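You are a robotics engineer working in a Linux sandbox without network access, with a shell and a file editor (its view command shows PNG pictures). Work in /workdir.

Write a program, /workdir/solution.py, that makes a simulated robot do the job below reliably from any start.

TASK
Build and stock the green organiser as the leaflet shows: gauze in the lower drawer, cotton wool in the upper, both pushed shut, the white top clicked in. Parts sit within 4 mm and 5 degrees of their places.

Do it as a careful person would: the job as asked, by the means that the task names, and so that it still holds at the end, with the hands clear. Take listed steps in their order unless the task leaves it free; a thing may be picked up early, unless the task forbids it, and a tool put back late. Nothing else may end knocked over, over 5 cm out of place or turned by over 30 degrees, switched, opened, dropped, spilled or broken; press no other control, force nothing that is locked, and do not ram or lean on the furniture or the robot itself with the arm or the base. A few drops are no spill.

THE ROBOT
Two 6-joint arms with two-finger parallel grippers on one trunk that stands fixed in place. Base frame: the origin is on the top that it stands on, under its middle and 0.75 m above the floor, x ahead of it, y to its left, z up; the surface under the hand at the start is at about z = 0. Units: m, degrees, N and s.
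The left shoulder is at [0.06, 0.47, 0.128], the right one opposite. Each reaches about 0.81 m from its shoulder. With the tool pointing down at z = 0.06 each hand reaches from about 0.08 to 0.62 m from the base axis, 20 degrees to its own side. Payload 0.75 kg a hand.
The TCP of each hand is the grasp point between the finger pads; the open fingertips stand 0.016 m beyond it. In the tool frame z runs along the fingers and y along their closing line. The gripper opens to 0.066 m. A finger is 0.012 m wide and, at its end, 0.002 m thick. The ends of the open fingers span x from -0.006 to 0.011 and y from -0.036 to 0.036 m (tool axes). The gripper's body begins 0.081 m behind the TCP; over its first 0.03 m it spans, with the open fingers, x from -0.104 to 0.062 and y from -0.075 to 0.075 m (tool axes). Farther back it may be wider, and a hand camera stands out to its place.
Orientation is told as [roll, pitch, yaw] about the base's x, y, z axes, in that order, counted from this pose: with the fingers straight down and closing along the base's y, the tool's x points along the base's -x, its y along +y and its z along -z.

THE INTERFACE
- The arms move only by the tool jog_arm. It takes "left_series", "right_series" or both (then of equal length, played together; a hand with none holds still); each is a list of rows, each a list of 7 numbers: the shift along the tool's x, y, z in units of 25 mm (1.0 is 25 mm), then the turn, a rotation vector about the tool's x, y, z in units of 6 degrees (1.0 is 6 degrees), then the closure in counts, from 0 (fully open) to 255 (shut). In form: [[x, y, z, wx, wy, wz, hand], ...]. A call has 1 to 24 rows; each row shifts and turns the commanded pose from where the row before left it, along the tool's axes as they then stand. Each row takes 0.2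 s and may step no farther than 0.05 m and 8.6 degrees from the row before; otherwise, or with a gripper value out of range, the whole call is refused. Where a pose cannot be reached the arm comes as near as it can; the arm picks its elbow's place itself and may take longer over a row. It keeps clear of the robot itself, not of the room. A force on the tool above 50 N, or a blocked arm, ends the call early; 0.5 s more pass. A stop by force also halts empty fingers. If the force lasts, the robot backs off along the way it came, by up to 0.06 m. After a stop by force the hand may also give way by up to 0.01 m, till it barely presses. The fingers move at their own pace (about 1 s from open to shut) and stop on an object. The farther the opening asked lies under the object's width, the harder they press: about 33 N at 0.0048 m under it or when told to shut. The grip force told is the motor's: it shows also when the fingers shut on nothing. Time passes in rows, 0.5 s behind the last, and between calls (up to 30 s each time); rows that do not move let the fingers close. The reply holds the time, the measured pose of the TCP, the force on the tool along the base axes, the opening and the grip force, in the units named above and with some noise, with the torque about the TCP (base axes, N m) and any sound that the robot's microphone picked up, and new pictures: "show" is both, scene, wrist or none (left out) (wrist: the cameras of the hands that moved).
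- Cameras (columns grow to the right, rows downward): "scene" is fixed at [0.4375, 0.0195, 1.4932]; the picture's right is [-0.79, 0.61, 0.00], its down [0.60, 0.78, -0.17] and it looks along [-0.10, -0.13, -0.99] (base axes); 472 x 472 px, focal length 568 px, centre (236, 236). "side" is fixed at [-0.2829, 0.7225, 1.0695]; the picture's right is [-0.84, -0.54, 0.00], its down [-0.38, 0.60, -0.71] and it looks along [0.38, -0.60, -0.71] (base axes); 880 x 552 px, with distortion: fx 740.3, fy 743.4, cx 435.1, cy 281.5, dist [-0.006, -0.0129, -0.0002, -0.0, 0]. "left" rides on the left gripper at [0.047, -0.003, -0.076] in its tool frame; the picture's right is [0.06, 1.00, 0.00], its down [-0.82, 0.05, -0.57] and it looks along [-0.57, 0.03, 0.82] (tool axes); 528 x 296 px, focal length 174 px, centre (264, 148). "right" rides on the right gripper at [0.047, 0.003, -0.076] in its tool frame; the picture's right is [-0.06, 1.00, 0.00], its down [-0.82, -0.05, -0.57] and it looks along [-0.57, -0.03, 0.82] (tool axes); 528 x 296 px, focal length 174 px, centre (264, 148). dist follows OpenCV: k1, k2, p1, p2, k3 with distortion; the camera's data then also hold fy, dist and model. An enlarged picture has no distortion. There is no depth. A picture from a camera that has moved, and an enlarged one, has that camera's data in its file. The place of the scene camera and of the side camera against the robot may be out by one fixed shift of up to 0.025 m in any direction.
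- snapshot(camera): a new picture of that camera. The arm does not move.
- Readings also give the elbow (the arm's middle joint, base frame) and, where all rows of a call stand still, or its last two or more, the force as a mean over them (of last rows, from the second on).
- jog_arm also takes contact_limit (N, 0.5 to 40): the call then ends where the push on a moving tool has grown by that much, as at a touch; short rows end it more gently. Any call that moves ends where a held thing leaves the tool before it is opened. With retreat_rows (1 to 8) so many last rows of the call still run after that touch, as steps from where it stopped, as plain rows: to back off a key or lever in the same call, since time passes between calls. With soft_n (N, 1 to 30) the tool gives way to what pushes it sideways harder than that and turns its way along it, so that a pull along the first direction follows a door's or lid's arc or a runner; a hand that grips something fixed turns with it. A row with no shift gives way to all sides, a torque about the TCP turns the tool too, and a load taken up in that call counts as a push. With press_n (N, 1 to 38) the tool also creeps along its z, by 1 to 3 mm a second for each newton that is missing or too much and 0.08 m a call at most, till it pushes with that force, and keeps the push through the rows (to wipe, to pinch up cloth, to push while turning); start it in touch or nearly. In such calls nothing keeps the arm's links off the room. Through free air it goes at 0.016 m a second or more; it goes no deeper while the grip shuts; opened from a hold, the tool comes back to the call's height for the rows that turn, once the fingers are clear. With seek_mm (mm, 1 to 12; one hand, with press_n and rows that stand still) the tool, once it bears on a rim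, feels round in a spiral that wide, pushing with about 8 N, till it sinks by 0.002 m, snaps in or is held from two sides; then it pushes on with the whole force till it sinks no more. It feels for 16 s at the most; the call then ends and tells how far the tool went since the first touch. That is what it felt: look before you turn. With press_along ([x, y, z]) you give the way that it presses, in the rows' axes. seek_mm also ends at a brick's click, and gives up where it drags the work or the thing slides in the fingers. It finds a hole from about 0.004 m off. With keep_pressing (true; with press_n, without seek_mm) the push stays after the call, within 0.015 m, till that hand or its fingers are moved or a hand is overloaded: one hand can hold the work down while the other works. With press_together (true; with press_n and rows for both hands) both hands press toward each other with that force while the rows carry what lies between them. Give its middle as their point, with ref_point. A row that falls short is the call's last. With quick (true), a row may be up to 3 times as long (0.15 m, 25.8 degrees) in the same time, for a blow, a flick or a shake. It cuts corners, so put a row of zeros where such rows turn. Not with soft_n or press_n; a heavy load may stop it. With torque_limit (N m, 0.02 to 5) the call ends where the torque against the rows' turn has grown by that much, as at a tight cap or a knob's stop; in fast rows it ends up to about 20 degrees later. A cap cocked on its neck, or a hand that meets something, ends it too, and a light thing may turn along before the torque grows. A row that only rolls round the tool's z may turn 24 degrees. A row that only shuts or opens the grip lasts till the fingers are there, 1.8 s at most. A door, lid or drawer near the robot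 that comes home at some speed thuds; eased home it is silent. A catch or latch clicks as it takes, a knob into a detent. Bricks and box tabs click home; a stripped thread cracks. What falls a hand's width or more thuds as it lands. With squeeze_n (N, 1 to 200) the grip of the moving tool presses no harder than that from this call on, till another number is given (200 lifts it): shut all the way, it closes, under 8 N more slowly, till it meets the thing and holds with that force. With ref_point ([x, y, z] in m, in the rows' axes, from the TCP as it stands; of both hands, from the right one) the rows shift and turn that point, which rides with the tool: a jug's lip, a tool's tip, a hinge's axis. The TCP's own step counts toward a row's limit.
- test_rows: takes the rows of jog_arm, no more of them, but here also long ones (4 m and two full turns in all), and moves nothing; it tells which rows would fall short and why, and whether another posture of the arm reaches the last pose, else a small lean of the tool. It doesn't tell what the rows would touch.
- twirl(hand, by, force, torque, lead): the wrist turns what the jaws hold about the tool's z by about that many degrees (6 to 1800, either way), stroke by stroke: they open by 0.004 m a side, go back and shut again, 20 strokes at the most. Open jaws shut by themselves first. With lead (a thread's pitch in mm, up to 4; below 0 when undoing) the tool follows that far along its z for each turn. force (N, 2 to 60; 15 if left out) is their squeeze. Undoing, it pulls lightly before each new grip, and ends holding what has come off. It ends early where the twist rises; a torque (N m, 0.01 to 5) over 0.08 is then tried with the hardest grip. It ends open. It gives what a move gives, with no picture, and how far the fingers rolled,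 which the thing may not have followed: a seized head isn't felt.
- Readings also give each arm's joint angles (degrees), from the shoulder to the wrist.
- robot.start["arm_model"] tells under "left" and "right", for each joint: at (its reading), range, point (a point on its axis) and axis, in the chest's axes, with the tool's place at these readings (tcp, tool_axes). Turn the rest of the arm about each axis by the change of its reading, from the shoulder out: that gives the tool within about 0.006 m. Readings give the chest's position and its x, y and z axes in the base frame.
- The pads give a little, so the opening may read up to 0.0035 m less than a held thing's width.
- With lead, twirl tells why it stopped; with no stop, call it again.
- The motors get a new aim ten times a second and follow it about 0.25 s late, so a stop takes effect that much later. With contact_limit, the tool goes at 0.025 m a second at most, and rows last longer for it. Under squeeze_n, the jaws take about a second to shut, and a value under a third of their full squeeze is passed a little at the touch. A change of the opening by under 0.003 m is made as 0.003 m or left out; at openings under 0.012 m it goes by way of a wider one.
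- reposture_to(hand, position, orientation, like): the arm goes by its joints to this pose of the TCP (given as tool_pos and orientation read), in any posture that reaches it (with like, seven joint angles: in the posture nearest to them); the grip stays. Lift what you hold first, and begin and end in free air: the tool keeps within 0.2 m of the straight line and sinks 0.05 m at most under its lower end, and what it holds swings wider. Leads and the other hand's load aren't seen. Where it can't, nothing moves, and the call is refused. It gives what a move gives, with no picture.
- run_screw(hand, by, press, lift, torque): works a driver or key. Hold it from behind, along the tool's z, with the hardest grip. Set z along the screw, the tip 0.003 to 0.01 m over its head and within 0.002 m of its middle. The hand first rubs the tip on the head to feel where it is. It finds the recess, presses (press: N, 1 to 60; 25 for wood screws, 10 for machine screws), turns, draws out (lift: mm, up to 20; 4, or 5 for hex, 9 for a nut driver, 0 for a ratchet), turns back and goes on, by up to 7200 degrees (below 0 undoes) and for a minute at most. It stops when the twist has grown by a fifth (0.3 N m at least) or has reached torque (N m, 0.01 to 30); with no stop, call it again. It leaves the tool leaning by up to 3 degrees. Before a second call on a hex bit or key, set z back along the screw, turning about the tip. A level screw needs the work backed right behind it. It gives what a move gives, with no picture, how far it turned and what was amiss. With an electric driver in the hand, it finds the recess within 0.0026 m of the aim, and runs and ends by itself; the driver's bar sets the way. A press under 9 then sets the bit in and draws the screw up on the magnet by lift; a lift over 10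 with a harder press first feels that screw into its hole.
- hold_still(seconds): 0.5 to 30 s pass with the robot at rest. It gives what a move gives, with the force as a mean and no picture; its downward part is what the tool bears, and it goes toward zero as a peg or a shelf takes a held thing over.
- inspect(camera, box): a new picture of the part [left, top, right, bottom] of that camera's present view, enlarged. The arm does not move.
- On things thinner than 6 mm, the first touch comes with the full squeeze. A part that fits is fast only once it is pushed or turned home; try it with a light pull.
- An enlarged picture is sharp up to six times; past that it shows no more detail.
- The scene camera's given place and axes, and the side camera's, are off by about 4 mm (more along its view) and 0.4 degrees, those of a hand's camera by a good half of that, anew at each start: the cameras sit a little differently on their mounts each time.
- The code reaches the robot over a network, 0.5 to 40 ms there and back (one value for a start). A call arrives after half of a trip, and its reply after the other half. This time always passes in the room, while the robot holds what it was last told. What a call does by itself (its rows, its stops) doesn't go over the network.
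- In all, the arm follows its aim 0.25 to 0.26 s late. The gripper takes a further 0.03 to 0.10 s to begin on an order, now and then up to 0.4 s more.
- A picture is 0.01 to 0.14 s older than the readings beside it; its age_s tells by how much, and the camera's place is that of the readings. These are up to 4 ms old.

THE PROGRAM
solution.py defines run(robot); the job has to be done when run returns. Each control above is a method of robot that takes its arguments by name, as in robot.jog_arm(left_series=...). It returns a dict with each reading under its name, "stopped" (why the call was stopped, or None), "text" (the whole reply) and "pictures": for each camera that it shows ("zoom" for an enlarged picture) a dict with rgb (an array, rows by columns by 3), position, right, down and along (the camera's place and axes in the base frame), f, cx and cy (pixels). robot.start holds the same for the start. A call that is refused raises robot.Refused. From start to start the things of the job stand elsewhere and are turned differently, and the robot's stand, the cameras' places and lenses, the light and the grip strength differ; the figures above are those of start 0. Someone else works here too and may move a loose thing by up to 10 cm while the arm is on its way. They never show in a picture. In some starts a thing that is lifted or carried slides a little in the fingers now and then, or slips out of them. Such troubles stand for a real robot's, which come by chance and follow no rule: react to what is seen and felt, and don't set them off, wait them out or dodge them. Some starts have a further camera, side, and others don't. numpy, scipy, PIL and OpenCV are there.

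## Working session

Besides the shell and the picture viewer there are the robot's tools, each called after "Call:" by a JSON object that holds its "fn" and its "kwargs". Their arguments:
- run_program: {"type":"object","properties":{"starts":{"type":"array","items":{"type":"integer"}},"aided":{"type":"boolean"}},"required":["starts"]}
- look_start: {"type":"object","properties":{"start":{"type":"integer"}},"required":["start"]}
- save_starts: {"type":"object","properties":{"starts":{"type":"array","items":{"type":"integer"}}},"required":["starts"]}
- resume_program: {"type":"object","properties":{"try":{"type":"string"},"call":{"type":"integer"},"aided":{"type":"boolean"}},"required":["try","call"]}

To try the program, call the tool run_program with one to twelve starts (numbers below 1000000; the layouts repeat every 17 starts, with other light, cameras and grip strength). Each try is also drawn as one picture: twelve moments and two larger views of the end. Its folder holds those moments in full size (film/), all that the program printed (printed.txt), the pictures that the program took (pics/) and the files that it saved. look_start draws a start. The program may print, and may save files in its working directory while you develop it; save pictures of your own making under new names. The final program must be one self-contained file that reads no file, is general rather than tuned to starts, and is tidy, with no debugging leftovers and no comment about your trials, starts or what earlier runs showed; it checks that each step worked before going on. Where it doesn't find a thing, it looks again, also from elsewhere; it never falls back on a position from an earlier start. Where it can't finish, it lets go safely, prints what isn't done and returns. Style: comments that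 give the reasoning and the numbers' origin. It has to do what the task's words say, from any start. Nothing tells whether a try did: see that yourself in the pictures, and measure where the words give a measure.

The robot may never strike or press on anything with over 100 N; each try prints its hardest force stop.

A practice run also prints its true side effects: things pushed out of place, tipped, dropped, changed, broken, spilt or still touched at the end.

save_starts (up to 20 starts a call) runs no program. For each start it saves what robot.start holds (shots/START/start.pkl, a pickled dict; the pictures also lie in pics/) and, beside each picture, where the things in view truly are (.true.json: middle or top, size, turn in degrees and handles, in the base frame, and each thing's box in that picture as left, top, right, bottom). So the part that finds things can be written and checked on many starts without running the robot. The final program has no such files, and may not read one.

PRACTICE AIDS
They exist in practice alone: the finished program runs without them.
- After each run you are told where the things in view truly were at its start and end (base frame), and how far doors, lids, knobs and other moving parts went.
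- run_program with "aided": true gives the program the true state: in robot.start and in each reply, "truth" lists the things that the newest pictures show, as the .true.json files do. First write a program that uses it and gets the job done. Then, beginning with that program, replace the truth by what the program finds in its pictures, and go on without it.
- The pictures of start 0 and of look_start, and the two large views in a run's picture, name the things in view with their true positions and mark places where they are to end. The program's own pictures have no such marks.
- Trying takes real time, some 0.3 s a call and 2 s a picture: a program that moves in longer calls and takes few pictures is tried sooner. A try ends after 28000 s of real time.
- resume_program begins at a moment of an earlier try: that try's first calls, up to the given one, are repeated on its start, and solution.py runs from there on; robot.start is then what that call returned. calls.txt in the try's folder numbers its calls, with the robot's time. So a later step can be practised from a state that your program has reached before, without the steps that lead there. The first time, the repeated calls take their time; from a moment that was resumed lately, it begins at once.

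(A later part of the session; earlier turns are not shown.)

```bash
cd /workdir && cat src/n_parts.py
```

```text
# --------------------------------------------------------------------------------------
# How each kind of part is handled
# --------------------------------------------------------------------------------------

class DividerJob(Job):
    lean = 3                              # it sits loosely between the pegs
    play = (((0.8, 2, 3), (2, 1, 1)), ((0, 6, 9), (6, 1, 4)))   # lengthwise the walls leave it no room

    def __init__(self, bench, thing, divider):
        super().__init__(bench, thing)
        self.divider = divider
        self.home = self.place(FLOOR)
        # Beside its grooves, it would stand over 5 mm off.
        self.allowed, self.tolerance = ((0.6, 1.2, 1.2), (6, 3.5, 3.5)) if divider.grooves else ((1.2, 0.5, 1.2), (3.5, 6, 3.5))

    def grasps(self):
        # The fingers are some 22 mm wide where they cross the edge, and must keep off the grooves.
        spots = {0: (-8, 0, 8), 1: (-34, -22, 22, 34), 2: (-46, 0, 46)}[len(self.divider.grooves)]
        return [grasp for x in spots for depth, cost in ((20 * MM, 0), (14 * MM, 0.4))
                for grasp in self.pinches((x, 0, self.divider.height), depth, 0, cost + abs(x) / 80, range(-48, 49, 6), (-8, -4, 0, 4, 8))]

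    def place(self, z, toward_wall=0.0):
        x, y, yaw = self.divider.seat
        return self.shell.at(*((x, y) + np.array(self.divider.wall) * toward_wall), z) @ turn(EZ, yaw * DEG)

    def ways(self):
        edge, place = self.divider.edge, self.place
        return [(0, [place(RIM + 18 if any(self.divider.wall) else edge + 30, -8), place(edge + 4, -2.5), place(edge + 2.5, 1),
                     place(edge - 7, 0.8), place(self.divider.mouth - 10), place(FLOOR)])]

    def put(self):
        self.carry()
        way = self.way
        self.enter(*([way[2:4], way[4:5]] if self.divider.grooves else [way[2:5]]))
        self.leave(way[5])
        self.measure()


class DrawerJob(Job):
    opening, release = 32 * MM, 22 * MM
    stirred = False                       # it would only push the shell away
    turns = (np.eye(4),)
    slants = (45, 72)
    allowed = (0.6, 1.5, 0.8)
    play = (((0.6, 3, 0.7), (1, 0.3, 0.5)), ((0, 25, 0), 0))   # in its slot it can only slide
    tolerance = (6, 3, 6)

    def __init__(self, bench, thing, sill=FLOOR):
        super().__init__(bench, thing)
        self.sill = sill
        self.home = self.place(2 * DRAWER_Y, 0)

    def grasps(self):
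        return [grasp for side in (-1, 1) for y in (-50, -35, -20, -5)
                for grasp in self.pinches((side * (DRAWER_X - 0.95), y, DRAWER_Z), 24 * MM, 90, abs(y) / 100, leans=(-12, -6, 0, 6, 12))]

    def leading_points(self):
        return box((-DRAWER_X, DRAWER_X), (DRAWER_Y - 30, DRAWER_Y), (0, DRAWER_Z)) * MM * self.thing.scale

    def place(self, depth, rise):
        """The drawer with its back end `depth` inside the shell."""
        return self.shell.at(BAY_X, -76 - DRAWER_Y + depth, self.sill + rise)

    def ways(self):
        # The slot is only 3 to 4 mm higher than the drawer. Coming in on a downward slope, it slips
        # in even if it first meets the slot's lintel. The upper one stays up only with its middle well in.
        rise, depths = (0, (50, 70, 90)) if self.sill == FLOOR else (0.7, (90, 100))
        return [((100 - depth) / 200, [self.place(-14, 26), self.place(-3.5, rise + 4.2), self.place(7, 0.5),
                                       self.place(11, 0), self.place(depth, 0)]) for depth in depths]

    def put(self):
        self.carry()
        self.enter(self.way[2:4])
        self.leave(self.way[4])
        self.measure()

    def needs_push(self):
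        """Is its back end in the slot?"""
        return (np.abs(self.misses(self.home).mean(0)) < np.array([12, 2 * DRAWER_Y - 10, 12]) * MM * self.thing.scale).all()

    def push(self):
        def rest():
            return -self.misses(self.home)[:, 1].mean()

        touch = self.reach_for((0, -DRAWER_Y - 12, 21), EY * max(rest(), MM), EY - EZ)
        along = self.shell.pose[:3, 1]
        # The arm is soft and the shell light: 4 mm more press it shut and shift the shell by next to nothing.
        shut = pose(along * (rest() + 4 * MM)) @ touch
        self.arm.glide(shut, speed=0.03, in_air=False)
        self.thing.pose = self.shell.pose @ self.home
        self.arm.glide(pose(-20 * MM * along) @ shut, LIFT @ pose(-30 * MM * along) @ shut, in_air=False)
        self.measure()


class StockJob(Job):
    opening, thin = FULL_OPENING, False
    squeeze = 5                           # cartons and soft things are marked from about 7 N on
    slants = (15, 50)
    allowed = (1.0, 2.0, 2.5)
    tolerance = (24, 40, 16)              # anywhere on the drawer's floor

    def __init__(self, bench, thing, sill=FLOOR):
        super().__init__(bench, thing)
        self.release = 2 * thing.solids.high[0] + 5 * MM
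        self.home = self.shell.at(BAY_X, -1.3, sill + 1.8)

    def grasps(self):
        height = self.thing.shape.high[2] / MM
        return [grasp for y in range(-30, 31, 10) for part, cost in ((0.42, 0), (0.56, 2))
                for grasp in self.pinches((0, y, part * height), 0, 90, cost + abs(y) / 20, leans=(-12, -6, 0, 6, 12))]

    def ways(self):
        return [((z - 60) / 8, [self.shell.at(BAY_X, -1.3, height) for height in (RIM + 18, RIM + 4, RIM - 10, z)]) for z in range(60, 84, 3)]

    def measure(self, shell_only=False):
        # It is the fingers that must fit between the ledges. The thing has room to spare, and loses its shape in the grip.
        super().measure(self.bench.holds(self.thing))

    def put(self):
        self.carry()
        self.hover(self.way[1])
        self.leave(self.way[-1])
        self.arm.set_opening(FULL_OPENING)
        self.thing.pose = self.shell.pose @ self.home
        self.measure()


class BottleJob(Job):
    opening, release, thin = 54 * MM, 46 * MM, False
    turns = [turn(EZ, angle * DEG) for angle in range(0, 360, 30)]
    allowed = (0.8, 0.8, 2.0)
    play = (((3, 3, 0.7), 0.4), ((9, 9, 0), (3, 3, 0)))   # it stands on the floor

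    def __init__(self, bench, thing):
        super().__init__(bench, thing)
        self.home = self.shell.at((TRAY_X + PLATE + TRAY_RIGHT) / 2, BACK_ROW, FLOOR)

    def grasps(self):
        """By the cap; a lying bottle also by its body, though only to stand it up."""
        if self.thing.pose[2, 2] > 0.7:
            return [grasp for yaw in range(0, 180, 30) for grasp in self.pinches((0, 0, 102), 9 * MM, yaw, 0, range(-75, 76, 15))]
        up = math.atan2(self.thing.pose[2, 1], self.thing.pose[2, 0]) / DEG
        return [(cost / 4, grasp) for aside in (-20, -10, 0, 10, 20) for z in (12, 35, 60)
                for cost, grasp in self.pinches((0, 0, z), 7 * MM, up + aside, abs(z - 45) / 10, range(30, 151, 6), range(-24, 25, 12))]

    def leading_points(self):
        return np.outer((0, self.thing.solids.high[2]), EZ)

    def ways(self):
        return [(0, [self.shell.at(z=z) @ self.home for z in (RIM + 18, 72, 48, 11, 1.5)])]

    def put(self):
        self.carry()
        self.enter(self.way[2:4])
        self.hover(self.way[3])
        self.leave(self.way[4])
        self.thing.pose = self.shell.pose @ shift(*self.misses(self.home).mean(0)[:2]) @ self.home
        self.measure()

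    def is_home(self):
        """Nothing holds it in its place, so part of the 4 mm is left for the cameras' error."""
        foot, cap = self.misses(self.home) / MM
        return norm(foot[:2] + cap[:2]) / 2 < 2.4 and norm(cap - foot) < 8 and abs(foot[2]) < 5


class TopJob(Job):
    opening = 20 * MM
    slants = (40, 65)
    tolerance = (5, 5, 4)

    def __init__(self, bench, thing):
        super().__init__(bench, thing)
        self.home, self.presses = self.shell.at(BAY_X, 0, LEDGE), 0

    def grasps(self):
        """By the rib or by a wall. A tilted fingertip dips in with its corner, so it need not go as deep."""
        spots = [(x, 0, 0) for x in (-22, 0, 22)]
        spots += [(side * (TOP_X - 1.25), y, 90) for side in (-1, 1) for y in (-54, -46, -22, 22, 46, 54)]
        spots += [(x, side * (TOP_Y - 1.25), 0) for side in (-1, 1) for x in (-22, 0, 22)]
        return [grasp for x, y, yaw in spots for depth, tilts in ((10, range(-42, 43, 7)), (4, (-60, -56, -52, -47, 47, 52, 56, 60)))
                for grasp in self.pinches((x, y, TOP_Z), depth * MM * self.thing.scale, yaw, math.hypot(x, y) / 50, tilts, range(-18, 19, 6))]

    def ways(self):
        return [(0, [self.shell.at(BAY_X, 0, z) for z in (RIM + 18, RIM + 3.5, RIM - 5)])]

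    def put(self):
        self.presses, self.bench.sounds = 0, ""
        self.carry()
        self.enter(self.way[2:])
        self.leave(self.way[2])
        self.measure()

    @property
    def clicked(self):
        return self.presses > 0 and "snap" in self.bench.sounds

    def is_home(self):
        """It sinks too little to be seen when it clicks. If no click is heard, two rounds of pressing are all that can be done."""
        return (self.clicked or self.presses > 1) and super().is_home()

    def needs_push(self):
        return self.clicked or (self.offset() < (5, 5, 8)).all() and self.presses < 3

    def push(self):
        touch = self.reach_for((0, 20 * (-1) ** self.presses, 3), -5 * MM * EZ, -EZ)
        arm = self.arm
        self.presses += 1
        with arm.venture():
            arm.glide(shift(z=-3 * MM) @ touch, speed=0.02, in_air=False)
            for newtons in (14, 24, 34, 42):   # a push fit takes up to 28 N, and the joints' friction some more
                if not self.clicked:
                    arm.press(-newtons * EZ)
        if not self.clicked:
            print("top: no click was heard")
        arm.glide(shift(z=45 * MM) @ touch, in_air=False)
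        self.measure()


class Errand(Job):
    """A move that only prepares a job."""

    turns, done = (np.eye(4),), False

    def prepare(self):
        self.plan()

    def is_home(self):
        return self.done


class SetAside(Errand):
    """Puts a job's thing down on the table between the arms, out of the needed space."""

    def __init__(self, job, needed):
        super().__init__(job.bench, job.thing)
        self.grasps, self.opening, self.release, self.squeeze = job.grasps, job.opening, job.opening, job.squeeze
        self.thin, self.needed = job.thin, needed

    def ways(self):
        bench, thing = self.bench, self.thing
        keep_off = bench.bodies(but=thing)[1:] + self.needed
        spots = sorted(itertools.product(np.arange(0.06, 0.3, 0.02), np.arange(-0.3, 0.1, 0.02)), key=lambda xy: math.dist(xy, (0.18, -0.05)))
        ways = []
        for cost, rest in enumerate(RESTS[thing.shape]):
            places = (level(x, y, bench.table, bench.random.uniform(-math.pi, math.pi)) @ scaled(rest, thing.scale)
                      for x, y in spots for _ in range(3))
            free = (T for T in places if not any(meet(thing.placed(T), body, 30 * MM) for body in keep_off))
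            ways += [(4 * cost, inverse(self.shell.pose) @ [LIFT @ T, T]) for T in itertools.islice(free, 24)]
        return ways

    def put(self):
        self.bring_over()
        self.arm.glide(self.arm.chain.eased(self.tool_for(self.way[0])), speed=0.1)
        self.leave(self.way[1])
        self.done = True


class ShiftShell(Errand):
    """Drags the shell by a wall, so that a job can be planned once the ignored things are gone."""

    opening = 20 * MM

    def __init__(self, job, ignored):
        super().__init__(job.bench, job.shell)
        self.job, self.ignored, self.start = job, ignored, None

    def grasps(self):
        """By the front wall or else by a tall one, away from the grooves."""
        spots = [(-6, -INSIDE_Y - 1.3, FRONT, 0), (TRAY_X, -INSIDE_Y - 1.3, FRONT, 0), (TRAY_LEFT - 1.25, -2, RIM, 90), (8, INSIDE_Y + 1.3, RIM, 0)]
        return [grasp for x, y, z, yaw in spots for grasp in self.pinches((x, y, z), (7 if yaw else 18) * MM, yaw, (abs(x) + z) / 40)]

    def taking(self, arm, grasp):
        tool = self.shell.pose @ grasp
        return [arm.chain.eased(tool @ BACK), tool, tool]

    def putting(self, arm, grasp, way):
        return self.taking(arm, way[0] @ grasp)

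    def is_clear(self, goal):
        """Does the shell get there without nearing anything that is close to it?"""
        path = np.array([between(self.shell.pose, goal, part) for part in np.linspace(0, 1, 9)])
        gaps = (body.solids.gaps(self.shell.solids, inverse(body.pose) @ path, 5 * MM) for body in self.bench.around_shell)
        return all(gap.min() > min(gap[0], 5 * MM) - 1 * MM for gap in gaps)

    def helps(self, goal):
        here = self.shell.pose
        self.bench.move_shell(goal)
        planned = self.job.try_plan(AWKWARD - 2, self.ignored)   # it will not end just there
        self.bench.move_shell(here)
        return bool(planned)

    @cached_property
    def goals(self):
        """A few places that help, as near as can be to where the shell stood at first."""
        for radius in (0, 25, 40, 70, 100):
            goals = [pose(step * MM) @ self.bench.shell_origin for step in ring(radius, 0, 12 if radius else 1)]
            goals = [goal for goal in goals if gap(goal, self.shell.pose)[0] > 12 * MM and self.is_clear(goal) and self.helps(goal)]
            if goals:
                return goals
        return []

    def ways(self):
        self.start = self.shell.pose
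        return [(20 * np.mean([gap(goal, other)[0] for other in self.goals]), [inverse(self.start) @ goal]) for goal in self.goals]

    def open_ways(self, obstacles):
        return self.ways()

    def put(self):
        bench, shell = self.bench, self.shell
        self.leave(self.way[0])
        shell.pose = self.start
        bench.move_shell(self.start @ self.way[0])
        shell.haunts, self.done = [shell.pose], True
        bench.lose(shell)
        roll_call(bench)


HANDLING = {DRAWER: DrawerJob, GAUZE: StockJob, COTTON: StockJob, BOTTLE: BottleJob, TOP: TopJob}
```

```bash
cd /workdir && cat src/f_world.py src/i_watch.py src/k_survey.py
```

```text
# --------------------------------------------------------------------------------------
# What stands around the arms
# --------------------------------------------------------------------------------------

@dataclass(eq=False)
class Body:
    solids: Solids
    pose: np.ndarray
    berth: float = 0.0            # extra room that it gets because its place is in doubt


class Thing(Body):
    """A part of the kit, where it was last seen."""

    def __init__(self, name, shape, T, scale, berth=0.0):
        self.name, self.shape, self.berth = name, shape, berth
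        self.haunts = []          # poses at which to look first if it gets lost near them
        self.resize(T, scale)

    def resize(self, T, scale):
        self.solids, self.pose, self.scale = Solids([corners * scale for corners in self.shape.corner_sets]), T, scale

    @property
    def corners(self):
        return apply(self.pose, self.solids.bounds)

    @property
    def centre(self):
        return apply(self.pose, self.solids.middle)

    def placed(self, T):
        other = copy.copy(self)
        other.pose = T
        return other

    def yawed(self, limit, step):
        return swivelled(self.pose, self.centre, EZ, range(-limit, limit + 1, step))

    def at(self, x=0.0, y=0.0, z=0.0):
        """A shift given in the model's mm."""
        return pose(np.array([x, y, z]) * MM * self.scale)


def meet(a, b, room=4 * MM):
    """Do two bodies come nearer than that?"""
    return a.solids.gaps(b.solids, (inverse(a.pose) @ b.pose)[None], room)[0] < room


# The workplace (mm). Its frame lies on the table under the shelf's near front corner, x along the shelf.
SHELF = box((-6, 492), (-168, 0), (369, 390))
MAT = box((17, 576), (204, 1027), (-0.5, 0))
SAMPLE = [box((415, 575), (425, 677), (0, 45)), box((415, 575), (581, 677), (45, 110))]   # a finished organiser
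WORKPLACE = Shape([SHELF, MAT, *SAMPLE], lambda x, y, z: "black" if z < 1 else "any", spacing=8)
FURNITURE = [solids_mm(SHELF, box((30, 492), (-168, -90), (390, 520)), box((50, 492), (-90, -15), (390, 440))),
             solids_mm(*[box((x, 576), (y, 690), (0, z)) for x, y, z in ((407, 415, 52), (407, 572, 118), (460, 415, 118))]),   # the sample
             solids_mm(box((-300, 620), (-200, -168), (0, 700))), solids_mm(box((576, 620), (-200, 1200), (0, 700)))]
FURNITURE += [solids_mm([(x + d, y, z) for d in (-10, 10) for y, z in ((-168, 227), (-150, 227), (-168, 369), (-30, 369))])
              for x in (66, 397)]                                                   # the shelf's brackets
LEAFLET = Shape([[(x + d, y, z) for y in (-209, 209) for x, z in ((0, 0), (149, 261)) for d in (0, 3)]], "white", spacing=8)
TABLE = solids_mm(box((-600, 1200), (-1200, 1200), (-200, 0)))
CLUTTER = 135 * MM       # no part of the kit is taller, even standing on a board
ANYWHERE = solids_mm(box((180, 800), (-600, 600), (0, 121)), box((0, 180), (-340, 340), (0, 121)))   # where parts may stand
WORK_AREA = (-0.03, 0.68), (-0.65, 0.62)


# --------------------------------------------------------------------------------------
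# Looking closely
# --------------------------------------------------------------------------------------

def vantage(arm, things, points, gauge, slants, screens, reserved=()):
    """Brings an arm's camera to where the things' edges tell most about the places of the points."""
    lens, obstacles = arm.bench.lenses[arm.name], arm.bench.bodies() + list(reserved)
    postures = [arm.joints]
    for distances, angles in (((0.19, 0.3), slants), ((0.22, 0.42), slants), ((0.2, 0.42), (10, 70))):
        if len(postures) < 30:
            more = arm.viewpoints(points.mean(0), distances, angles, 1500)[:250]
            postures += list(more[arm.is_free(more, obstacles, Hand())][:50])

    def cost(q):
        tool = arm.chain.tool(q)
        view = lens.but(camera=tool @ arm.mount, screens=[*screens, *things, Body(fingers(66), tool, 3 * MM)])
        variance = 0.0
        for thing in things:
            seen = view.without(thing).edges(thing.shape, thing.pose, thing.scale)
            weight, motion = edge_motion(view, thing.shape, thing.pose, thing.scale, *seen)
            covariance = inverse((motion.T * weight) @ motion * 4 + inverse(doubt(5, 3, 0.003)))[:6, :6]
            for point in points:
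                rates = gauge.T @ adjoint(pose(-point) @ thing.pose)[:3]
                variance += np.trace(rates @ covariance @ rates.T)
        return math.log(variance) / 2 + 0.3 * arm.strain(q) + 0.4 * math.sqrt(sweep(q, arm.joints))

    postures = sorted(postures, key=cost)[:10]
    if not reserved:
        arm.other.give_way(arm.bodies(postures[0], Hand(), 10 * MM))
    arm.travel_to_any(postures, reserved)
    arm.set_opening(FULL_OPENING)


def examine(bench, thing, T):
    """Tells whether a lost thing is at about that pose, and if so notes it exactly, tilt included."""
    shell, guess = bench.shell, thing.placed(T)
    arm = bench.free_arm(guess.centre)
    try:
        vantage(arm, [guess], guess.corners, np.eye(3), (15, 45), bench.things + bench.fixtures)
    except Setback:
        return False
    view = bench.look(arm, guess.corners, 25 * MM)
    if bench.in_shell(guess) and shell in bench.things:
        relative = inverse(shell.pose) @ T
        bench.move_shell(locate(view, shell, doubt(3, 0.6), 30).pose)
        guess.pose = shell.pose @ relative
    covariance = doubt((10, 10, 5), (0.3, 0.3, 6) if thing is shell else (5, 5, 6), about=thing.solids.middle)
    # From afar, a drawer's two ends may be mistaken for each other.
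    guesses = [guess.placed(guess.pose @ turned) for turned in HALF_TURNS[:1 + (thing.shape is DRAWER)]]
    fit = max((locate(view, guess, covariance, 50, guess.yawed(6, 6), (0.96, 1, 1.04)) for guess in guesses), key=lambda fit: fit.evidence)
    if fit.match < 0.42 or fit.support < 25:
        return False
    if thing is shell:
        bench.move_shell(fit.pose)
    thing.pose = fit.pose
    bench.lost.remove(thing)
    bench.things.append(thing)
    return True


class Watch:
    """Measures a thing against the shell while an arm puts it in. The other arm's camera sees both from
    the side. Poses are kept as the working arm has them; what the two arms differ by is found as well."""

    def __init__(self, job, place, postures, points, gauge):
        """The view is chosen for the thing at `place` and the arm in the first of its postures."""
        arm, thing = job.arm, job.thing
        self.bench, self.arm, self.thing, self.play = job.bench, arm, thing, job.play
        self.site, self.error = pose(apply(place, points).mean(0)), np.eye(4)
        vantage(arm.other, [thing.placed(place), self.bench.shell], apply(place, points), gauge, job.slants,
                self.bench.bodies(but=thing) + arm.bodies(postures[0]), arm.bodies([arm.joints, *postures], arm.hand, 15 * MM))

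    def doubts(self, body):
        """How far off a body is as a rule, how far if it has been pushed or has slid, and variants for that case."""
        arm = self.arm
        if body is self.bench.shell:
            return doubt((3, 3, 2), (0.4, 0.4, 1.2))[:6, :6], doubt((20, 20, 0), (0, 0, 5))[:6, :6], body.yawed(9, 3)
        if body is not arm.hand.load:
            usual, jump = (doubt(*spread, about=body.solids.middle)[:6, :6] for spread in self.play)
            return usual, jump, body.yawed(10, 5)
        carry = adjoint(inverse(arm.hand.grip))   # between the pads it can slide and swivel, but hardly anything else
        usual, jump = (carry @ doubt(*spread)[:6, :6] @ carry.T for spread in (((3, 1, 3), (2, 3, 1.5)), ((10, 0, 10), (2, 15, 0))))
        return usual, jump, swivelled(body.pose, arm.tool[:3, 3], arm.tool[:3, 1], range(-25, 26, 5))

    def attempt(self, body, views, spread, *search):
        """Returns a body's fit, the steps that it calls for (of the shell, the thing and the error) and their covariance."""
        rates = np.vstack([np.eye(7, 6) @ np.hstack([
            adjoint(inverse(body.pose) @ self.bench.shell.pose) * (body not in self.bench.loose), np.eye(6) * (body is self.thing),
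            -adjoint(inverse(body.pose) @ self.site) * by_other_arm]) for by_other_arm in (1, 0)])
        # The models' sizes are good to 0.2 mm, but the outline of glass is vague.
        growth = 0.02 if body.shape is BOTTLE else 0.2 * MM / norm(body.solids.high - body.solids.low)
        expected = rates @ spread @ rates.T + np.kron(np.eye(2), doubt(0.2, 0.1, growth, body.solids.middle))
        fit, part = triangulate(views, body, expected, *search)
        gain = spread @ rates[part].T @ inverse(expected[part, part])
        return fit, (gain @ fit.drift).reshape(3, 6), spread - gain @ (expected[part, part] - fit.covariance) @ gain.T

    def measure(self, shell_only=False):
        bench, arm, thing, shell = self.bench, self.arm, self.thing, self.bench.shell
        spread = block_diag(self.doubts(shell)[0], self.doubts(thing)[0], doubt(3, 0.8)[:6, :6])
        for body in [shell] if shell_only else [shell, thing]:
            views = [bench.look(eye, body.corners, 25 * MM) for eye in (arm.other, arm)]
            views[0].camera = self.error @ views[0].camera
            _, jump, variants = self.doubts(body)
            wider = spread + block_diag(jump * (body is shell), jump * (body is thing), 0 * jump)
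            fit, steps, spread = self.attempt(body, views, spread)
            if fit.match < 0.7 and fit.evidence < 200:
                far = self.attempt(body, views, wider, 60, variants, (0.95, 1, 1.05))
                if far[0].is_sound and far[0].evidence > 1.2 * fit.evidence + 5:
                    fit, steps, spread = far
            if not fit.is_sound or fit.evidence < 25 * (body is shell):
                bench.lose(body)
                raise Setback(f"the {body.name} is not where it should be")
            bench.move_shell(shell.pose @ small(steps[0]))
            thing.pose = thing.pose @ small(steps[1])
            self.error = self.site @ small(steps[2]) @ inverse(self.site) @ self.error
        if arm.hand.load and not shell_only:
            arm.hand.grip = inverse(arm.tool) @ thing.pose


# --------------------------------------------------------------------------------------
# Finding things
# --------------------------------------------------------------------------------------

NEARBY = grid((-6 * MM, 6 * MM), (-6 * MM, 6 * MM), 2 * MM)


class Overview:
    """A whole picture, as maps that speak for (above 0) or against an edge or a colour.
    They say nothing where a known body hides the given height."""

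    PAD = 300

    def __init__(self, view, height):
        self.view, self.colours = view, colour_maps(view)
        cells = np.dstack(np.meshgrid(*(np.arange(1.5, side, 4) for side in view.size)))
        self.clear = cv2.resize(view.shows(view.at_height(cells, height), 0).astype(np.float32), tuple(view.size))
        edges = (edge_maps(view, 1.6) / 0.4).clip(0, 1)   # so that a pale thing's edges count as much as any
        maps = (np.dstack([edges, *self.colours.values()]) - 0.5) * self.clear[..., None]
        self.maps = np.pad(np.moveaxis(maps, -1, 0).copy(), [(0, 0)] + [(self.PAD, self.PAD)] * 2)
        self.wide = view.but(centre=view.centre + self.PAD, size=view.size + 2 * self.PAD, screens=[])

    def slide(self, thing, T, shifts):
        """The thing's best likeness (-1 to 1) at any of the shifts from a pose, and the pose that has it."""
        def some(index, count):
            return index[::len(index) // count + 1]

        def agreement(pixels, channels):
            cells = pixels.round().astype(int) @ strides + channels * self.maps[0].size
            return self.maps.take(slides[:, None] + cells, mode="clip").sum(1) / max(len(cells), 1)

        shape, wide = thing.shape, self.wide
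        middle, strides = thing.placed(T).centre, (1, wide.size[0])
        slides = (wide.pixels(middle + shifts) - wide.pixels(middle)).round().astype(int) @ strides
        index, pixels, normals = wide.edges(shape, T, thing.scale)
        sharp = some(np.flatnonzero(shape.weight[index] > 0.5), 150)
        colours = [agreement(some(spots, 60), 8 + list(self.colours).index(name)) for name, spots in wide.skin(shape, T, thing.scale)] or [0]
        likeness = agreement(pixels[sharp], direction_of(normals[sharp])) + (np.mean(colours, 0) + np.min(colours, 0)) / 2
        return likeness.max(), pose(shifts[likeness.argmax()]) @ T

    def best(self, thing, poses, shifts):
        return max((self.slide(thing, T, shifts) for T in poses), key=lambda item: item[0])

    def spot(self, thing, table):
        """The likeliest few poses of a thing that rests anywhere on the table, with their likeness."""
        view, shape = self.view, thing.shape
        height = view.camera[2, 3] - table
        size = round(norm(shape.high - shape.low) * view.f / height)
        hint = np.min([ndimage.maximum_filter(ndimage.uniform_filter(self.colours[name] * self.clear, 5), size // 2)
                       for name in set(shape.colours) & set(self.colours)], axis=0)
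        places = grid(*WORK_AREA, 6 * MM) + (table + BOARD * MM / 2) * EZ
        places = places[view.but(screens=[]).shows(places)]
        places = places[sample(hint, view.pixels(places + shape.middle[2] * EZ)) > 0.4]
        patches = places[:, :2] // (height / 5) @ (1, 100)   # within a patch the shape looks much the same
        found = []
        for patch, rest in itertools.product(np.unique(patches), RESTS[shape]):
            anchor = places[patches == patch].mean(0)
            count = math.ceil(np.ptp(apply(rest, shape.corners)[:, :2], axis=0).max() / (9 * MM))   # misses no corner by over 7 mm
            found += [self.slide(thing, level(*anchor, k * math.pi / count) @ scaled(rest, thing.scale), places[patches == patch] - anchor)
                      for k in range(2 * count)]
        chosen = []
        for _, T in sorted(found, key=lambda item: -item[0]):
            if len(chosen) < 10 and all(np.abs(thing.placed(T).corners - other.corners).max() > 40 * MM for other in chosen):
                chosen.append(thing.placed(T))
        return sorted((self.best(thing, other.yawed(4, 2), NEARBY) for other in chosen), key=lambda item: -item[0])[:3]


def find_workplace(bench, view, berth):
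    """Finds the leaflet, which stands ahead and to the right, and then the mat and the shelf on its two sides."""
    def find(thing, ahead, aside, turns):
        around = grid((-ahead, ahead), (-aside, aside), 4 * MM)
        thing.pose = Overview(view, bench.table).best(thing, thing.yawed(turns, 1), around)[1]
        thing.pose = locate(view, thing, doubt((12, 12, 1), (0.2, 0.2, 2), about=thing.solids.middle), 12, thing.yawed(4, 1)).pose
        view.screens.append(Body(thing.solids, thing.pose))
        return thing

    leaflet = find(Thing("leaflet", LEAFLET, shift(0.55, -0.25, bench.table), 1.0, berth), 0.2, 0.2, 18)
    bench.furnish(find(Thing("workplace", WORKPLACE, leaflet.pose @ shift(-0.363, -0.183), 1.0), 0.02, 0.044, 4).pose, leaflet)


def sight_shell(bench):
    """Takes the shell to be where the scene camera sees it, which may be 25 mm out."""
    clear_view(bench)
    bench.things = []
    shell = bench.shell
    for _, T in Overview(bench.look(None), bench.table).spot(shell, bench.table):
        view = bench.look(None, shell.placed(T).corners, 30 * MM)
        fit = max((locate(view, Thing(shell.name, SHELL, T, scale), doubt((10, 10, 1), (0.3, 0.3, 3), 0.02), 20)
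                   for scale in np.arange(0.96, 1.21, 0.03)), key=lambda fit: fit.evidence)
        if fit.match > 0.5:
            shell.resize(fit.pose, fit.scale)
            return bench.things.append(shell)
    raise Setback("the shell is not in sight")


def get_bearings(bench):
    """Finds the shell and the furniture, and by how much the arms and all cameras are out."""
    shell, lens = bench.shell, bench.lenses["scene"]
    find_workplace(bench, bench.look(None), 10 * MM)
    for _ in range(4):
        try:
            sight_shell(bench)
            before = lens.pixels(shell.corners)
            calibrate(bench)
            clear_view(bench)
        except Setback as setback:
            print(setback)
            continue
        seen = shell.placed(locate(bench.look(None, shell.corners, 40 * MM), shell, doubt(15, 0.6), 60, depths=(0.98, 1, 1.02)).pose)
        if np.abs(lens.pixels(seen.corners) - before).max() < 2:   # else it has been moved meanwhile
            lens.camera, bench.shell_origin = pose(shell.centre - seen.centre) @ lens.camera, shell.pose
            return find_workplace(bench, bench.look(None).but(screens=sum((arm.bodies() for arm in bench.arms), [shell])), 5 * MM)
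    raise Setback("the arms and cameras could not be calibrated on the shell")


def clear_view(bench):
    """Swings each arm to where it hides the least of the table from the scene camera."""
    places = grid((0.15, 0.65), (-0.6, 0.45), 30 * MM)
    for arm in bench.arms:
        def cost(q):
            return 0.02 * sweep(q, arm.joints) - bench.lenses["scene"].but(screens=arm.bodies(q)).shows(places).mean()

        arm.travel_to_any(sorted([arm.joints, *arm.stations(500)], key=cost))


def outlooks(bench):
    """Whole pictures of the table: from the scene camera, then from the hands at one place after another."""
    clear_view(bench)
    yield bench.look(None)
    for target in ((0.45, -0.48), (0.45, 0.3), (0.55, -0.1), (0.22, -0.35), (0.2, 0.2), (0.2, -0.05)):
        target = np.array([*target, bench.table])
        arm = bench.free_arm(target)
        postures = sorted(arm.viewpoints(target, (0.3, 0.42), (0, 50)), key=lambda q: -arm.chain.tool(q)[2, 3])
        with suppress(Setback):
            arm.travel_to_any(postures)
            arm.set_opening(FULL_OPENING)
            yield bench.look(arm)


def search(bench):
    """Looks for the lost things. What looks like one from afar is examined from near by."""
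    bench.unseen = [Body(ANYWHERE, pose())]
    for strictness in (1.0, 0.6):
        for view in outlooks(bench):
            for thing in list(bench.lost):
                # Others may lie in the shell or on the rack, but the shell must not be taken for a drawer.
                overview = Overview(view, bench.table + (1 if thing.shape is DRAWER else 14) * MM)
                for likeness, T in overview.spot(thing, bench.table):
                    if likeness > strictness * LIKENESS.get(thing.shape, 0.55) and examine(bench, thing, T):
                        view.screens.append(thing)
                        break
            if not bench.lost:
                return


def roll_call(bench):
    """Sees whether all things are still where they were, and finds those that are not."""
    bench.call("hold_still", seconds=1.0)   # fingers that have lost a thing take that long to shut
    view = bench.look(None)
    for thing in (bench.shell, *bench.loose):
        if thing in bench.things and thing.shape in LIKENESS and not bench.holds(thing):
            overview = Overview(view.without(thing), thing.centre[2])
            shown = overview.view.shows(apply(thing.pose, thing.shape.skin * thing.scale)).mean()
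            if shown > 0.5 and overview.slide(thing, thing.pose, NEARBY)[0] < 0.6 * shown * LIKENESS[thing.shape]:
                thing.haunts = [thing.pose]
                bench.lose(thing)
    try:
        for thing in list(bench.lost):
            any(examine(bench, thing, T) for T in thing.haunts if norm((thing.placed(T).centre - thing.centre)[:2]) < 0.1)
        if bench.lost:
            search(bench)
    finally:
        bench.unseen = []


def unpack(bench, rack):
    """Replaces the rack by its dividers, and notes the boards, which low fingers and drawers must keep off."""
    view = bench.look(None)
    places = grid(*WORK_AREA, 4 * MM) + (bench.table + BOARD * MM / 2) * EZ
    wood = sample(ndimage.minimum_filter(colour_maps(view)["wood"], 3), view.pixels(places)) > 0.8
    places = places[wood & view.shows(places) & (rack.solids.distance(apply(inverse(rack.pose), places)) > 20 * MM)]
    places = places[np.linalg.norm(places - np.median(places, axis=0), axis=1) < 0.25]
    pegs = [box((-d.length / 2, d.length / 2), (-8, 8), (0, 12.5)) + (*d.racked, BOARD) for d in DIVIDERS]
    bench.boards = [Body(Solids([rack.solids.corner_sets[0], *np.multiply(pegs, MM * rack.scale)]), rack.pose)]
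    if len(places) > 100:
        outline = cv2.boxPoints(cv2.minAreaRect(places[:, :2].astype(np.float32)))
        bench.boards.append(Body(Solids([prism(outline, (0, BOARD * MM * rack.scale))]), shift(z=bench.table)))
    dividers = [Thing(d.name, d.shape, rack.pose @ rack.at(*d.racked, BOARD), rack.scale) for d in DIVIDERS]
    bench.things = [thing for thing in bench.things if thing is not rack] + dividers
    return dividers
```

```bash
cd /workdir && cat src/d_vision.py; cat an49.py; cat src/z_main.py
```

```text
# --------------------------------------------------------------------------------------
# Pictures, and fitting a shape's edges to them
# --------------------------------------------------------------------------------------

class View:
    """A picture with its camera. `camera` is the pose of (right, down, along) in the frame
    in which things are to be measured; `screens` are the bodies that may hide things."""

    def __init__(self, picture, camera=None, screens=()):
        self.rgb = np.asarray(picture["rgb"], np.float32)
        self.f = float(picture["f"])
        self.centre = np.array([picture["cx"], picture["cy"]], float) - 0.5   # to pixel indices
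        self.size = np.array(self.rgb.shape[1::-1])
        self.camera = given_camera(picture) if camera is None else camera
        self.screens = list(screens)
        self.smooth = cv2.GaussianBlur(self.rgb, (0, 0), 0.6)

    def pixels(self, points):
        local = apply(inverse(self.camera), points)
        depth = local[..., 2:]
        return np.where(depth > 0.01, local[..., :2] / np.maximum(depth, 0.01) * self.f + self.centre, -1e4)

    def rays(self, pixels):
        flat = (np.asarray(pixels, float) - self.centre) / self.f
        return np.concatenate([flat, np.ones_like(flat[..., :1])], -1) @ self.camera[:3, :3].T

    def at_height(self, pixels, z):
        rays = self.rays(pixels)
        return self.camera[:3, 3] + rays * (z - self.camera[2, 3]) / rays[..., 2:]

    def shows(self, points, border=3):
        pixels = self.pixels(points)
        shown = ((pixels >= border) & (pixels < self.size - 1 - border)).all(-1)
        for body in self.screens:
            back = inverse(body.pose)
            shown[shown] = ~body.solids.cut(apply(back, self.camera[:3, 3]), apply(back, points[shown]), body.berth)
        return shown

    def but(self, **changes):
        other = copy.copy(self)
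        other.__dict__.update(changes)
        return other

    def shrunk(self, factor):
        rgb = cv2.resize(self.rgb, None, fx=1 / factor, fy=1 / factor, interpolation=cv2.INTER_AREA)
        return self.but(rgb=rgb, smooth=cv2.GaussianBlur(rgb, (0, 0), 0.6), size=np.array(rgb.shape[1::-1]),
                        f=self.f / factor, centre=(self.centre + 0.5) / factor - 0.5)

    def without(self, *bodies):
        return self.but(screens=[body for body in self.screens if body not in bodies])

    def edges(self, shape, T, scale):
        """The shape's edge points in view: their indices, pixels and normals in the picture."""
        index = shape.edges_seen(apply(inverse(T), self.camera[:3, 3]) / scale)
        index = index[self.shows(apply(T, shape.points[index] * scale))]
        points = apply(T, shape.points[index] * scale)
        pixels = self.pixels(points)
        tangents = self.pixels(points + MM * shape.along[index] @ T[:3, :3].T) - pixels
        return index, pixels, unit(tangents)[:, ::-1] * (1, -1)

    def skin(self, shape, T, scale):
        """Each of the shape's colours that is in view, with the pixels at which it should show."""
        index = shape.skin_seen(apply(inverse(T), self.camera[:3, 3]) / scale)
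        index = index[self.shows(apply(T, shape.skin[index] * scale))]
        pixels, colours = self.pixels(apply(T, shape.skin[index] * scale)), shape.colours[index]
        return [(name, pixels[colours == name]) for name in np.unique(colours) if name != "any"]


def given_camera(picture):
    u, _, vt = np.linalg.svd(np.array([picture["right"], picture["down"], picture["along"]], float).T)
    return pose(picture["position"], u @ vt)


def sample(image, pixels):
    """The image between its pixels, at an array of (column, row)."""
    flat = pixels.reshape(-1, 2).astype(np.float32)
    padded = np.resize(flat, (-(-len(flat) // 1000), 1000, 2))   # remap limits a map's sides
    values = cv2.remap(image, padded, None, cv2.INTER_LINEAR, borderMode=cv2.BORDER_REPLICATE)
    return values.reshape(-1, *image.shape[2:])[:len(flat)].reshape(*pixels.shape[:-1], *image.shape[2:])


def colour_maps(view):
    """How well each pixel fits each colour that the models name, from 0 to 1."""
    def ramp(values, no, yes):
        return np.clip((values - no) / (yes - no), 0, 1)

    log = np.log(view.smooth + 5)
    light = log.mean(-1)
    tint = log - light[..., None]
    chroma = np.abs(tint).max(-1)
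    cast = np.median(tint[chroma <= max(0.15, np.percentile(chroma, 20))], axis=0)   # most of the room is grey
    red, green, blue = np.moveaxis(tint - cast, -1, 0)
    green, warm, light = green - (red + blue) / 2, red - blue, light - np.percentile(light, 97)
    grey, blue = ramp(green, 0.14, 0.07) * ramp(abs(warm - 0.03), 0.3, 0.14), ramp(warm + green.clip(0), -0.2, -0.45)
    white, bright = grey * ramp(light, -1.15, -0.75), grey * ramp(light, -0.45, -0.2)
    return {"green": ramp(green, 0.08, 0.17), "knob": ramp(green, 0.06, 0.15), "white": white, "bright": bright,
            "pale": (white + bright) / 2, "black": ramp(light, -0.6, -1.0), "wood": ramp(warm, 0.15, 0.33),
            "brown": ramp(warm, 0.05, 0.2) * ramp(light, -0.6, -0.95),
            "label": np.maximum(white, blue) * ndimage.maximum_filter(ndimage.uniform_filter(blue, 4), 31)}


def edge_motion(view, shape, T, scale, index, pixels, normals):
    """The edge points' weights, and how each moves across its edge with the shape's shift, turn and growth."""
    local = shape.points[index] * scale
    points = apply(T, local)
    eye_frame = apply(inverse(view.camera), points)
    pull = np.c_[normals, -(normals * eye_frame[:, :2]).sum(1) / eye_frame[:, 2]] * view.f / eye_frame[:, 2:]
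    pull = pull @ view.camera[:3, :3].T @ T[:3, :3]
    # Points that crowd together in the picture tell no more than a few would.
    apart = np.linalg.norm(view.pixels(points + 3 * MM * shape.along[index] @ T[:3, :3].T) - pixels, axis=1)
    return shape.weight[index] * np.minimum(apart / 4, 1), np.c_[pull, np.cross(local, pull), (local * pull).sum(1)]


def edge_offers(view, shape, T, scale, reach):
    """Across each visible edge point of the shape, the picture's strongest edges within `reach` px:
    their offsets (px) and merits (0 to 1), followed by what edge_motion gives."""
    index, pixels, normals = view.edges(shape, T, scale)
    if len(index) < 3:
        return None
    offsets = np.arange(-reach - 1, reach + 1.01, 0.5)
    lengthwise = normals[:, None, None, ::-1] * (-1, 1) * np.array([-2, -1, 0, 1, 2])[:, None]
    spots = pixels[:, None, None] + normals[:, None, None] * offsets[:, None, None] + lengthwise
    profile = sample(view.smooth, spots).mean(2)
    slope = profile[:, 2:] - profile[:, :-2]
    shade = slope.mean(-1)
    strength = np.sqrt(shade ** 2 + 2 * ((slope - shade[..., None]) ** 2).sum(-1))
    before, here, after = strength[:, :-2], strength[:, 1:-1], strength[:, 2:]
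    place = offsets[2:-2] + 0.25 * (after - before) / np.maximum(2 * here - before - after, 1e-6)
    contrast = here / (profile[:, 2:-2].mean(-1) + 20)
    merit = np.where((here >= before) & (here > after), contrast ** 2 / (contrast ** 2 + 0.03 ** 2), 0)
    merit *= np.sqrt(here / (here.max(1, keepdims=True) + 1e-6))

    points = apply(T, shape.points[index] * scale)
    lighter = ((view.pixels(points + MM * shape.lighter[index] @ T[:3, :3].T) - pixels) * normals).sum(1)
    merit *= np.where(shade[:, 1:-1] * np.sign(lighter)[:, None] < -0.7 * here, 0.35, 1)
    best = np.argsort(-merit, axis=1)[:, :4]
    return (np.take_along_axis(place, best, 1), np.take_along_axis(merit, best, 1),
            *edge_motion(view, shape, T, scale, index, pixels, normals))


def doubt(shifts, turns, growth=1e-6, about=(0, 0, 0)):
    """Covariance of a pose and scale: shifts in mm, turns in degrees about a point of the shape."""
    spread = np.diag(np.r_[np.broadcast_to(shifts, 3) * MM, np.broadcast_to(turns, 3) * DEG, growth])
    spread[:3, 3:6] = np.cross(about, spread[3:6, 3:6]).T
    return spread @ spread.T


CHANCE = 0.3             # the share of a shape's edges that a wrong pose finds in a busy picture


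@dataclass
class Fit:
    pose: np.ndarray
    scale: float
    match: float = 0.0            # share of the expected edges that a picture shows; of several, the worst
    support: float = 0.0          # weighted number of edge points found, likewise
    covariance: np.ndarray = None
    evidence: float = -np.inf     # support beyond what chance gives, less a price for straying from the belief
    drift: np.ndarray = None      # shift, turn and growth from the belief, for one view after another

    @property
    def is_sound(self):
        return self.match > 0.42 and self.support > 12


def drift_to(thing, T):
    return np.r_[numbers(inverse(thing.pose) @ T), 0]


def fit_edges(views, thing, covariance, drift, reach=6, seeds=24):
    """Refines a thing's drift, believed to be none with that covariance, till its edges meet the pictures'.

    Thin walls give double edges and so false minima; several seeds are annealed side by side.
    """
    fit = failure = Fit(thing.pose, thing.scale, covariance=covariance, drift=0 * drift)
    random = np.random.default_rng(0)
    # Neighbouring points err alike, so their pull is reckoned as that of points 1.5 px in doubt.
    stiffness = inverse(covariance) * 1.5 ** 2
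    for span, count in ((reach, seeds), (max(3, reach / 2), seeds // 2 + 1), (2, 1)):
        offers = [edge_offers(view, thing.shape, thing.pose @ small(d), thing.scale * (1 + d[6]), span)
                  for view, d in zip(views, drift.reshape(-1, 7))]
        if None in offers:
            return failure
        places, merits, weights, motions = zip(*offers)
        place, merit, weight, motion = *map(np.concatenate, (places, merits, weights)), block_diag(*motions)
        seed_spread = inverse((motion.T * weight) @ motion / weight.sum() * 16 / span ** 2 + stiffness / 2)
        steps = random.standard_normal((count, len(drift))) @ np.linalg.cholesky((seed_spread + seed_spread.T) / 2).T
        steps[0] = 0
        for blur in np.geomspace(span / 2.5, 0.6, 8):
            miss = place - (steps @ motion.T)[..., None]
            share = merit * np.exp(-0.5 * np.minimum((miss / blur) ** 2, 60))
            met = share.max(-1)
            share *= (weight / (share.sum(-1) + 0.15))[..., None]
            normal = (motion.T * share.sum(-1)[:, None]) @ motion + stiffness
            pull = (share * miss).sum(-1) @ motion - (drift + steps) @ stiffness
            steps += np.linalg.solve(normal, pull[..., None])[..., 0]
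        evidence = (met - CHANCE) @ weight - 0.3 * np.einsum("si,ij,sj->s", drift + steps, stiffness, drift + steps)
        best = np.argmax(evidence)
        drift = np.ravel([[*numbers(small(d) @ small(step)), d[6] + step[6]] for d, step in zip(drift.reshape(-1, 7), steps[best].reshape(-1, 7))])
        supports = block_diag(*weights) @ met[best]
        fit = Fit(thing.pose @ small(drift), thing.scale * (1 + drift[6]), min(supports / list(map(sum, weights))), min(supports),
                  inverse(normal[best]) * 1.5 ** 2, evidence[best], drift)
    return fit


def edge_maps(view, blur):
    """How near each pixel lies to an edge of each of eight directions, less the clutter there."""
    log = np.log(view.smooth + 20)   # makes edges equally strong in dim and in bright light
    dx, dy = (cv2.Sobel(log, cv2.CV_32F, *order, scale=1 / 8) for order in ((1, 0), (0, 1)))
    xx, yy, xy = ((a * b).mean(-1) for a, b in ((dx, dx), (dy, dy), (dx, dy)))
    angle = 0.5 * np.arctan2(2 * xy, xx - yy)
    merit = (xx + yy) / (xx + yy + 0.04 ** 2)
    maps = np.dstack([cv2.GaussianBlur(merit * np.cos(angle - k * math.pi / 8) ** 16, (0, 0), blur) for k in range(8)])
    return (maps - 0.7 * maps.mean(-1, keepdims=True)) * max(blur, 1)


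def direction_of(normals):
    return np.round(np.arctan2(normals[..., 1], normals[..., 0]) * 8 / math.pi).astype(int) % 8


def search_edges(view, shape, variants, scale, reach, depths, keep=4):
    """Poses that are worth refining: the outline of each variant of the pose, at several
    relative distances, is slid over the picture by up to `reach` px."""
    pad = reach + 60
    maps = np.pad(edge_maps(view, 1.6), ((pad, pad), (pad, pad), (0, 0)))
    steps = np.arange(-reach, reach + 1, 2)
    slides = ((steps[:, None] * maps.shape[1] + steps) * 8).ravel()
    typical = variants[len(variants) // 2]
    index = view.edges(shape, typical, scale)[0]
    index = index[shape.weight[index] > 0.5]
    if len(index) < 8:
        return []
    index = index[np.linspace(0, len(index) - 1, min(len(index), 400)).astype(int)]
    middle, eye = apply(typical, shape.points[index].mean(0) * scale), view.camera[:3, 3]
    found = []
    for variant, depth in itertools.product(variants, depths):
        T = pose((middle - eye) * (depth - 1)) @ variant
        points = apply(T, shape.points[index] * scale)
        pixels = view.pixels(points)
        tangents = view.pixels(points + MM * shape.along[index] @ T[:3, :3].T) - pixels
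        columns, rows = (np.clip(pixels.round(), -59, view.size + 58).astype(int) + pad).T
        cells = (rows * maps.shape[1] + columns) * 8 + direction_of(tangents[:, ::-1] * (1, -1))
        score = maps.ravel()[slides[:, None] + cells].mean(1).reshape(len(steps), -1)
        score *= 1 - 0.15 * np.add.outer(steps ** 2, steps ** 2) / reach ** 2   # along a straight edge, all slides do alike
        peaks = np.argwhere((score == ndimage.maximum_filter(score, 3)) & (score >= 0.85 * score.max()))
        found += [(score[r, c], T, np.array([steps[c], steps[r]])) for r, c in peaks]
    chosen = []
    for _, T, slide in sorted(found, key=lambda item: -item[0]):
        if len(chosen) < keep and all(norm(slide - other) > 4 for _, other in chosen):
            chosen.append((T, slide))
    poses = []
    for T, slide in chosen:
        old, new = unit(view.rays([view.pixels(middle), view.pixels(middle) + slide]))
        poses.append(pose(eye, rot(np.cross(old, new))) @ pose(-eye) @ T)
    return poses


def locate(view, thing, covariance, reach=0, variants=None, depths=(1,)):
    """Fits a thing near where it is believed to be; with `reach` (px) its outline is searched for first."""
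    view = view.without(thing)
    stray = thing.shape.roughness * view.f / norm(thing.centre - view.camera[:3, 3])
    if stray > 1:
        view, reach = view.shrunk(stray), round(reach / stray)
    starts = [thing.pose]
    if reach:
        starts += search_edges(view, thing.shape, variants or [thing.pose], thing.scale, reach, depths)
    best = max((fit_edges([view], thing, covariance, drift_to(thing, start)) for start in starts), key=lambda fit: fit.evidence)
    return fit_edges([view], thing, covariance, best.drift, 4)


def triangulate(views, thing, covariance, *search):
    """Fits a thing to each of two views and to both at once. Returns the best fit and the part of the drift that it tells."""
    halves, both = (slice(7), slice(7, 14)), [view.without(thing) for view in views]
    singles = [locate(view, thing, covariance[half, half], *search) for view, half in zip(views, halves)]
    joint = [fit_edges(both, thing, covariance, np.concatenate([fit.drift for fit in singles]), 4)]
    if joint[0].match < 0.65:
        # One view alone is easily wrong about the distance.
        for (view, half, fit), farther in itertools.product(zip(views, halves, singles), (-0.04, -0.02, 0, 0.02, 0.04)):
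            drift = drift_to(thing, pose(farther * (thing.centre - view.camera[:3, 3])) @ fit.pose)
            joint.append(fit_edges(both, thing, covariance, covariance[:, half] @ np.linalg.solve(covariance[half, half], drift), seeds=12))
    return max([*zip(singles, halves), *zip(joint, itertools.repeat(slice(14)))], key=lambda item: (item[0].is_sound, item[0].evidence))
from mb import *
from collections import defaultdict
from scipy.linalg import eigh
R=defaultdict(list)
def hold(view,t):
    stray = t.shape.roughness * view.f / np.linalg.norm(t.centre - view.camera[:3, 3])
    if stray>1: view=view.shrunk(stray)
    place,merit,weight,motion=S.edge_offers(view,t.shape,t.pose,t.scale,3);n=view.edges(t.shape,t.pose,t.scale)[2]
    met=(merit*np.exp(-.5*(place/1.5)**2)).max(1)
    return eigh((n.T*weight*met)@n+1*np.eye(2),(n.T*weight)@n+2*np.eye(2))[0][0]
for run in sys.argv[1:]:
    for l in open(f'/workdir/runs/{run}/printed.txt').read().split('] plan')[1:]:
        ms=re.findall(r'\] fit (\d+) ([^:*]+)(\*?): match ([\d.]+) sup (\d+) ev (-?\d+)',l.split('] take')[0].split('roll_call')[0].split('examine')[0])
        if len(ms)>=2 and ms[0][2]:
            k=int(ms[0][0]);V,name,T,s=load(run,k);t=S.Thing(name,SH[name],T,s);lean=3 if 'div' in name else 1
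            def sight(t):
                f=S.locate(V[0],t,S.doubt((4,4,2),(lean,1,2),about=t.solids.middle),30,S.swivelled(t.pose,t.centre,t.pose[:3,0],range(-2*lean,2*lean+1,2)));return f
            f=sight(t);h=hold(V[0],t.placed(f.pose))
            ax=np.eye(3)[np.argmax((t.solids.high-t.solids.low)[:2])];fs=[]
            for sg in(-1,1):
                g=sight(t.placed(T@S.pose(ax*.04*sg)))
                if g.match>.35 and S.gap(g.pose,f.pose)[0]>.01: fs.append((round(g.match,2),round(hold(V[0],t.placed(g.pose)),2)))
            R[name.split()[-1]].append((round(h,2),round(f.match,2),run[-3:],k,fs))
pickle.dump(R,open(f'/tmp/h{sys.argv[1]}.pkl','wb'))


# --------------------------------------------------------------------------------------
# The whole job
# --------------------------------------------------------------------------------------

def list_jobs(bench):
    """Finds all parts and returns the leaflet's steps, in its order."""
    shell = bench.shell
    kit = (("dividers' board", RACK), ("drawer", DRAWER), ("drawer", DRAWER), ("gauze", GAUZE), ("cotton wool", COTTON),
           ("top", TOP), ("bottle", BOTTLE))
    rack, *drawers, gauze, cotton, top, bottle = bench.lost = [Thing(name, shape, pose(), shell.scale) for name, shape in kit]
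    roll_call(bench)
    if bench.lost:
        raise Setback("not found: " + ", ".join(thing.name for thing in bench.lost))
    # The drawers are alike. The one that stands nearer to the slots goes first, so that it is out of the way.
    lower, upper = sorted(drawers, key=lambda drawer: norm(drawer.centre - (shell.pose @ shell.at(BAY_X, -160))[:3, 3]))
    lower.name, upper.name = "lower drawer", "upper drawer"
    return [*(DividerJob(bench, thing, divider) for thing, divider in zip(unpack(bench, rack), DIVIDERS)),
            DrawerJob(bench, lower), StockJob(bench, gauze), DrawerJob(bench, upper, RAIL), StockJob(bench, cotton, RAIL),
            BottleJob(bench, bottle), TopJob(bench, top)]


def let_go(arm):
    """Takes a held thing back to where it was picked up. With no way there, it is lowered onto what is under it."""
    lifted, gripped = arm.hand.source
    try:
        arm.travel(arm.chain.joints(lifted))
    except Setback:
        gripped = shift(z=gripped[2, 3] - arm.tool[2, 3]) @ arm.tool
    down = arm.line(arm.tool, gripped, 2 * MM)
    free = (arm.strain(down) < np.inf) & (arm.clearance(down, arm.hand, arm.bench.fixtures[1:] + arm.bench.things) > 0)
    if free[0]:
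        arm.glide(arm.chain.tool(down[free.cumprod().sum() - 1]), speed=0.03)
    arm.hand.load = None
    arm.set_opening(arm.hand.opening + 14 * MM)
    arm.glide(arm.chain.eased(arm.tool @ BACK))


def run(robot):
    bench, jobs = Bench(robot), []
    try:
        get_bearings(bench)
        jobs = list_jobs(bench)
        while jobs:
            jobs[0].do()
            jobs.pop(0)
        print("The organiser is built and stocked.")
    except (Setback, robot.Refused) as setback:
        print(f"Stopped, {setback}. Not done: {', '.join(job.thing.name for job in jobs) or 'all steps'}.")
    with suppress(Setback, robot.Refused):
        for arm in bench.arms:
            if arm.hand.load:
                let_go(arm)
        clear_view(bench)
```

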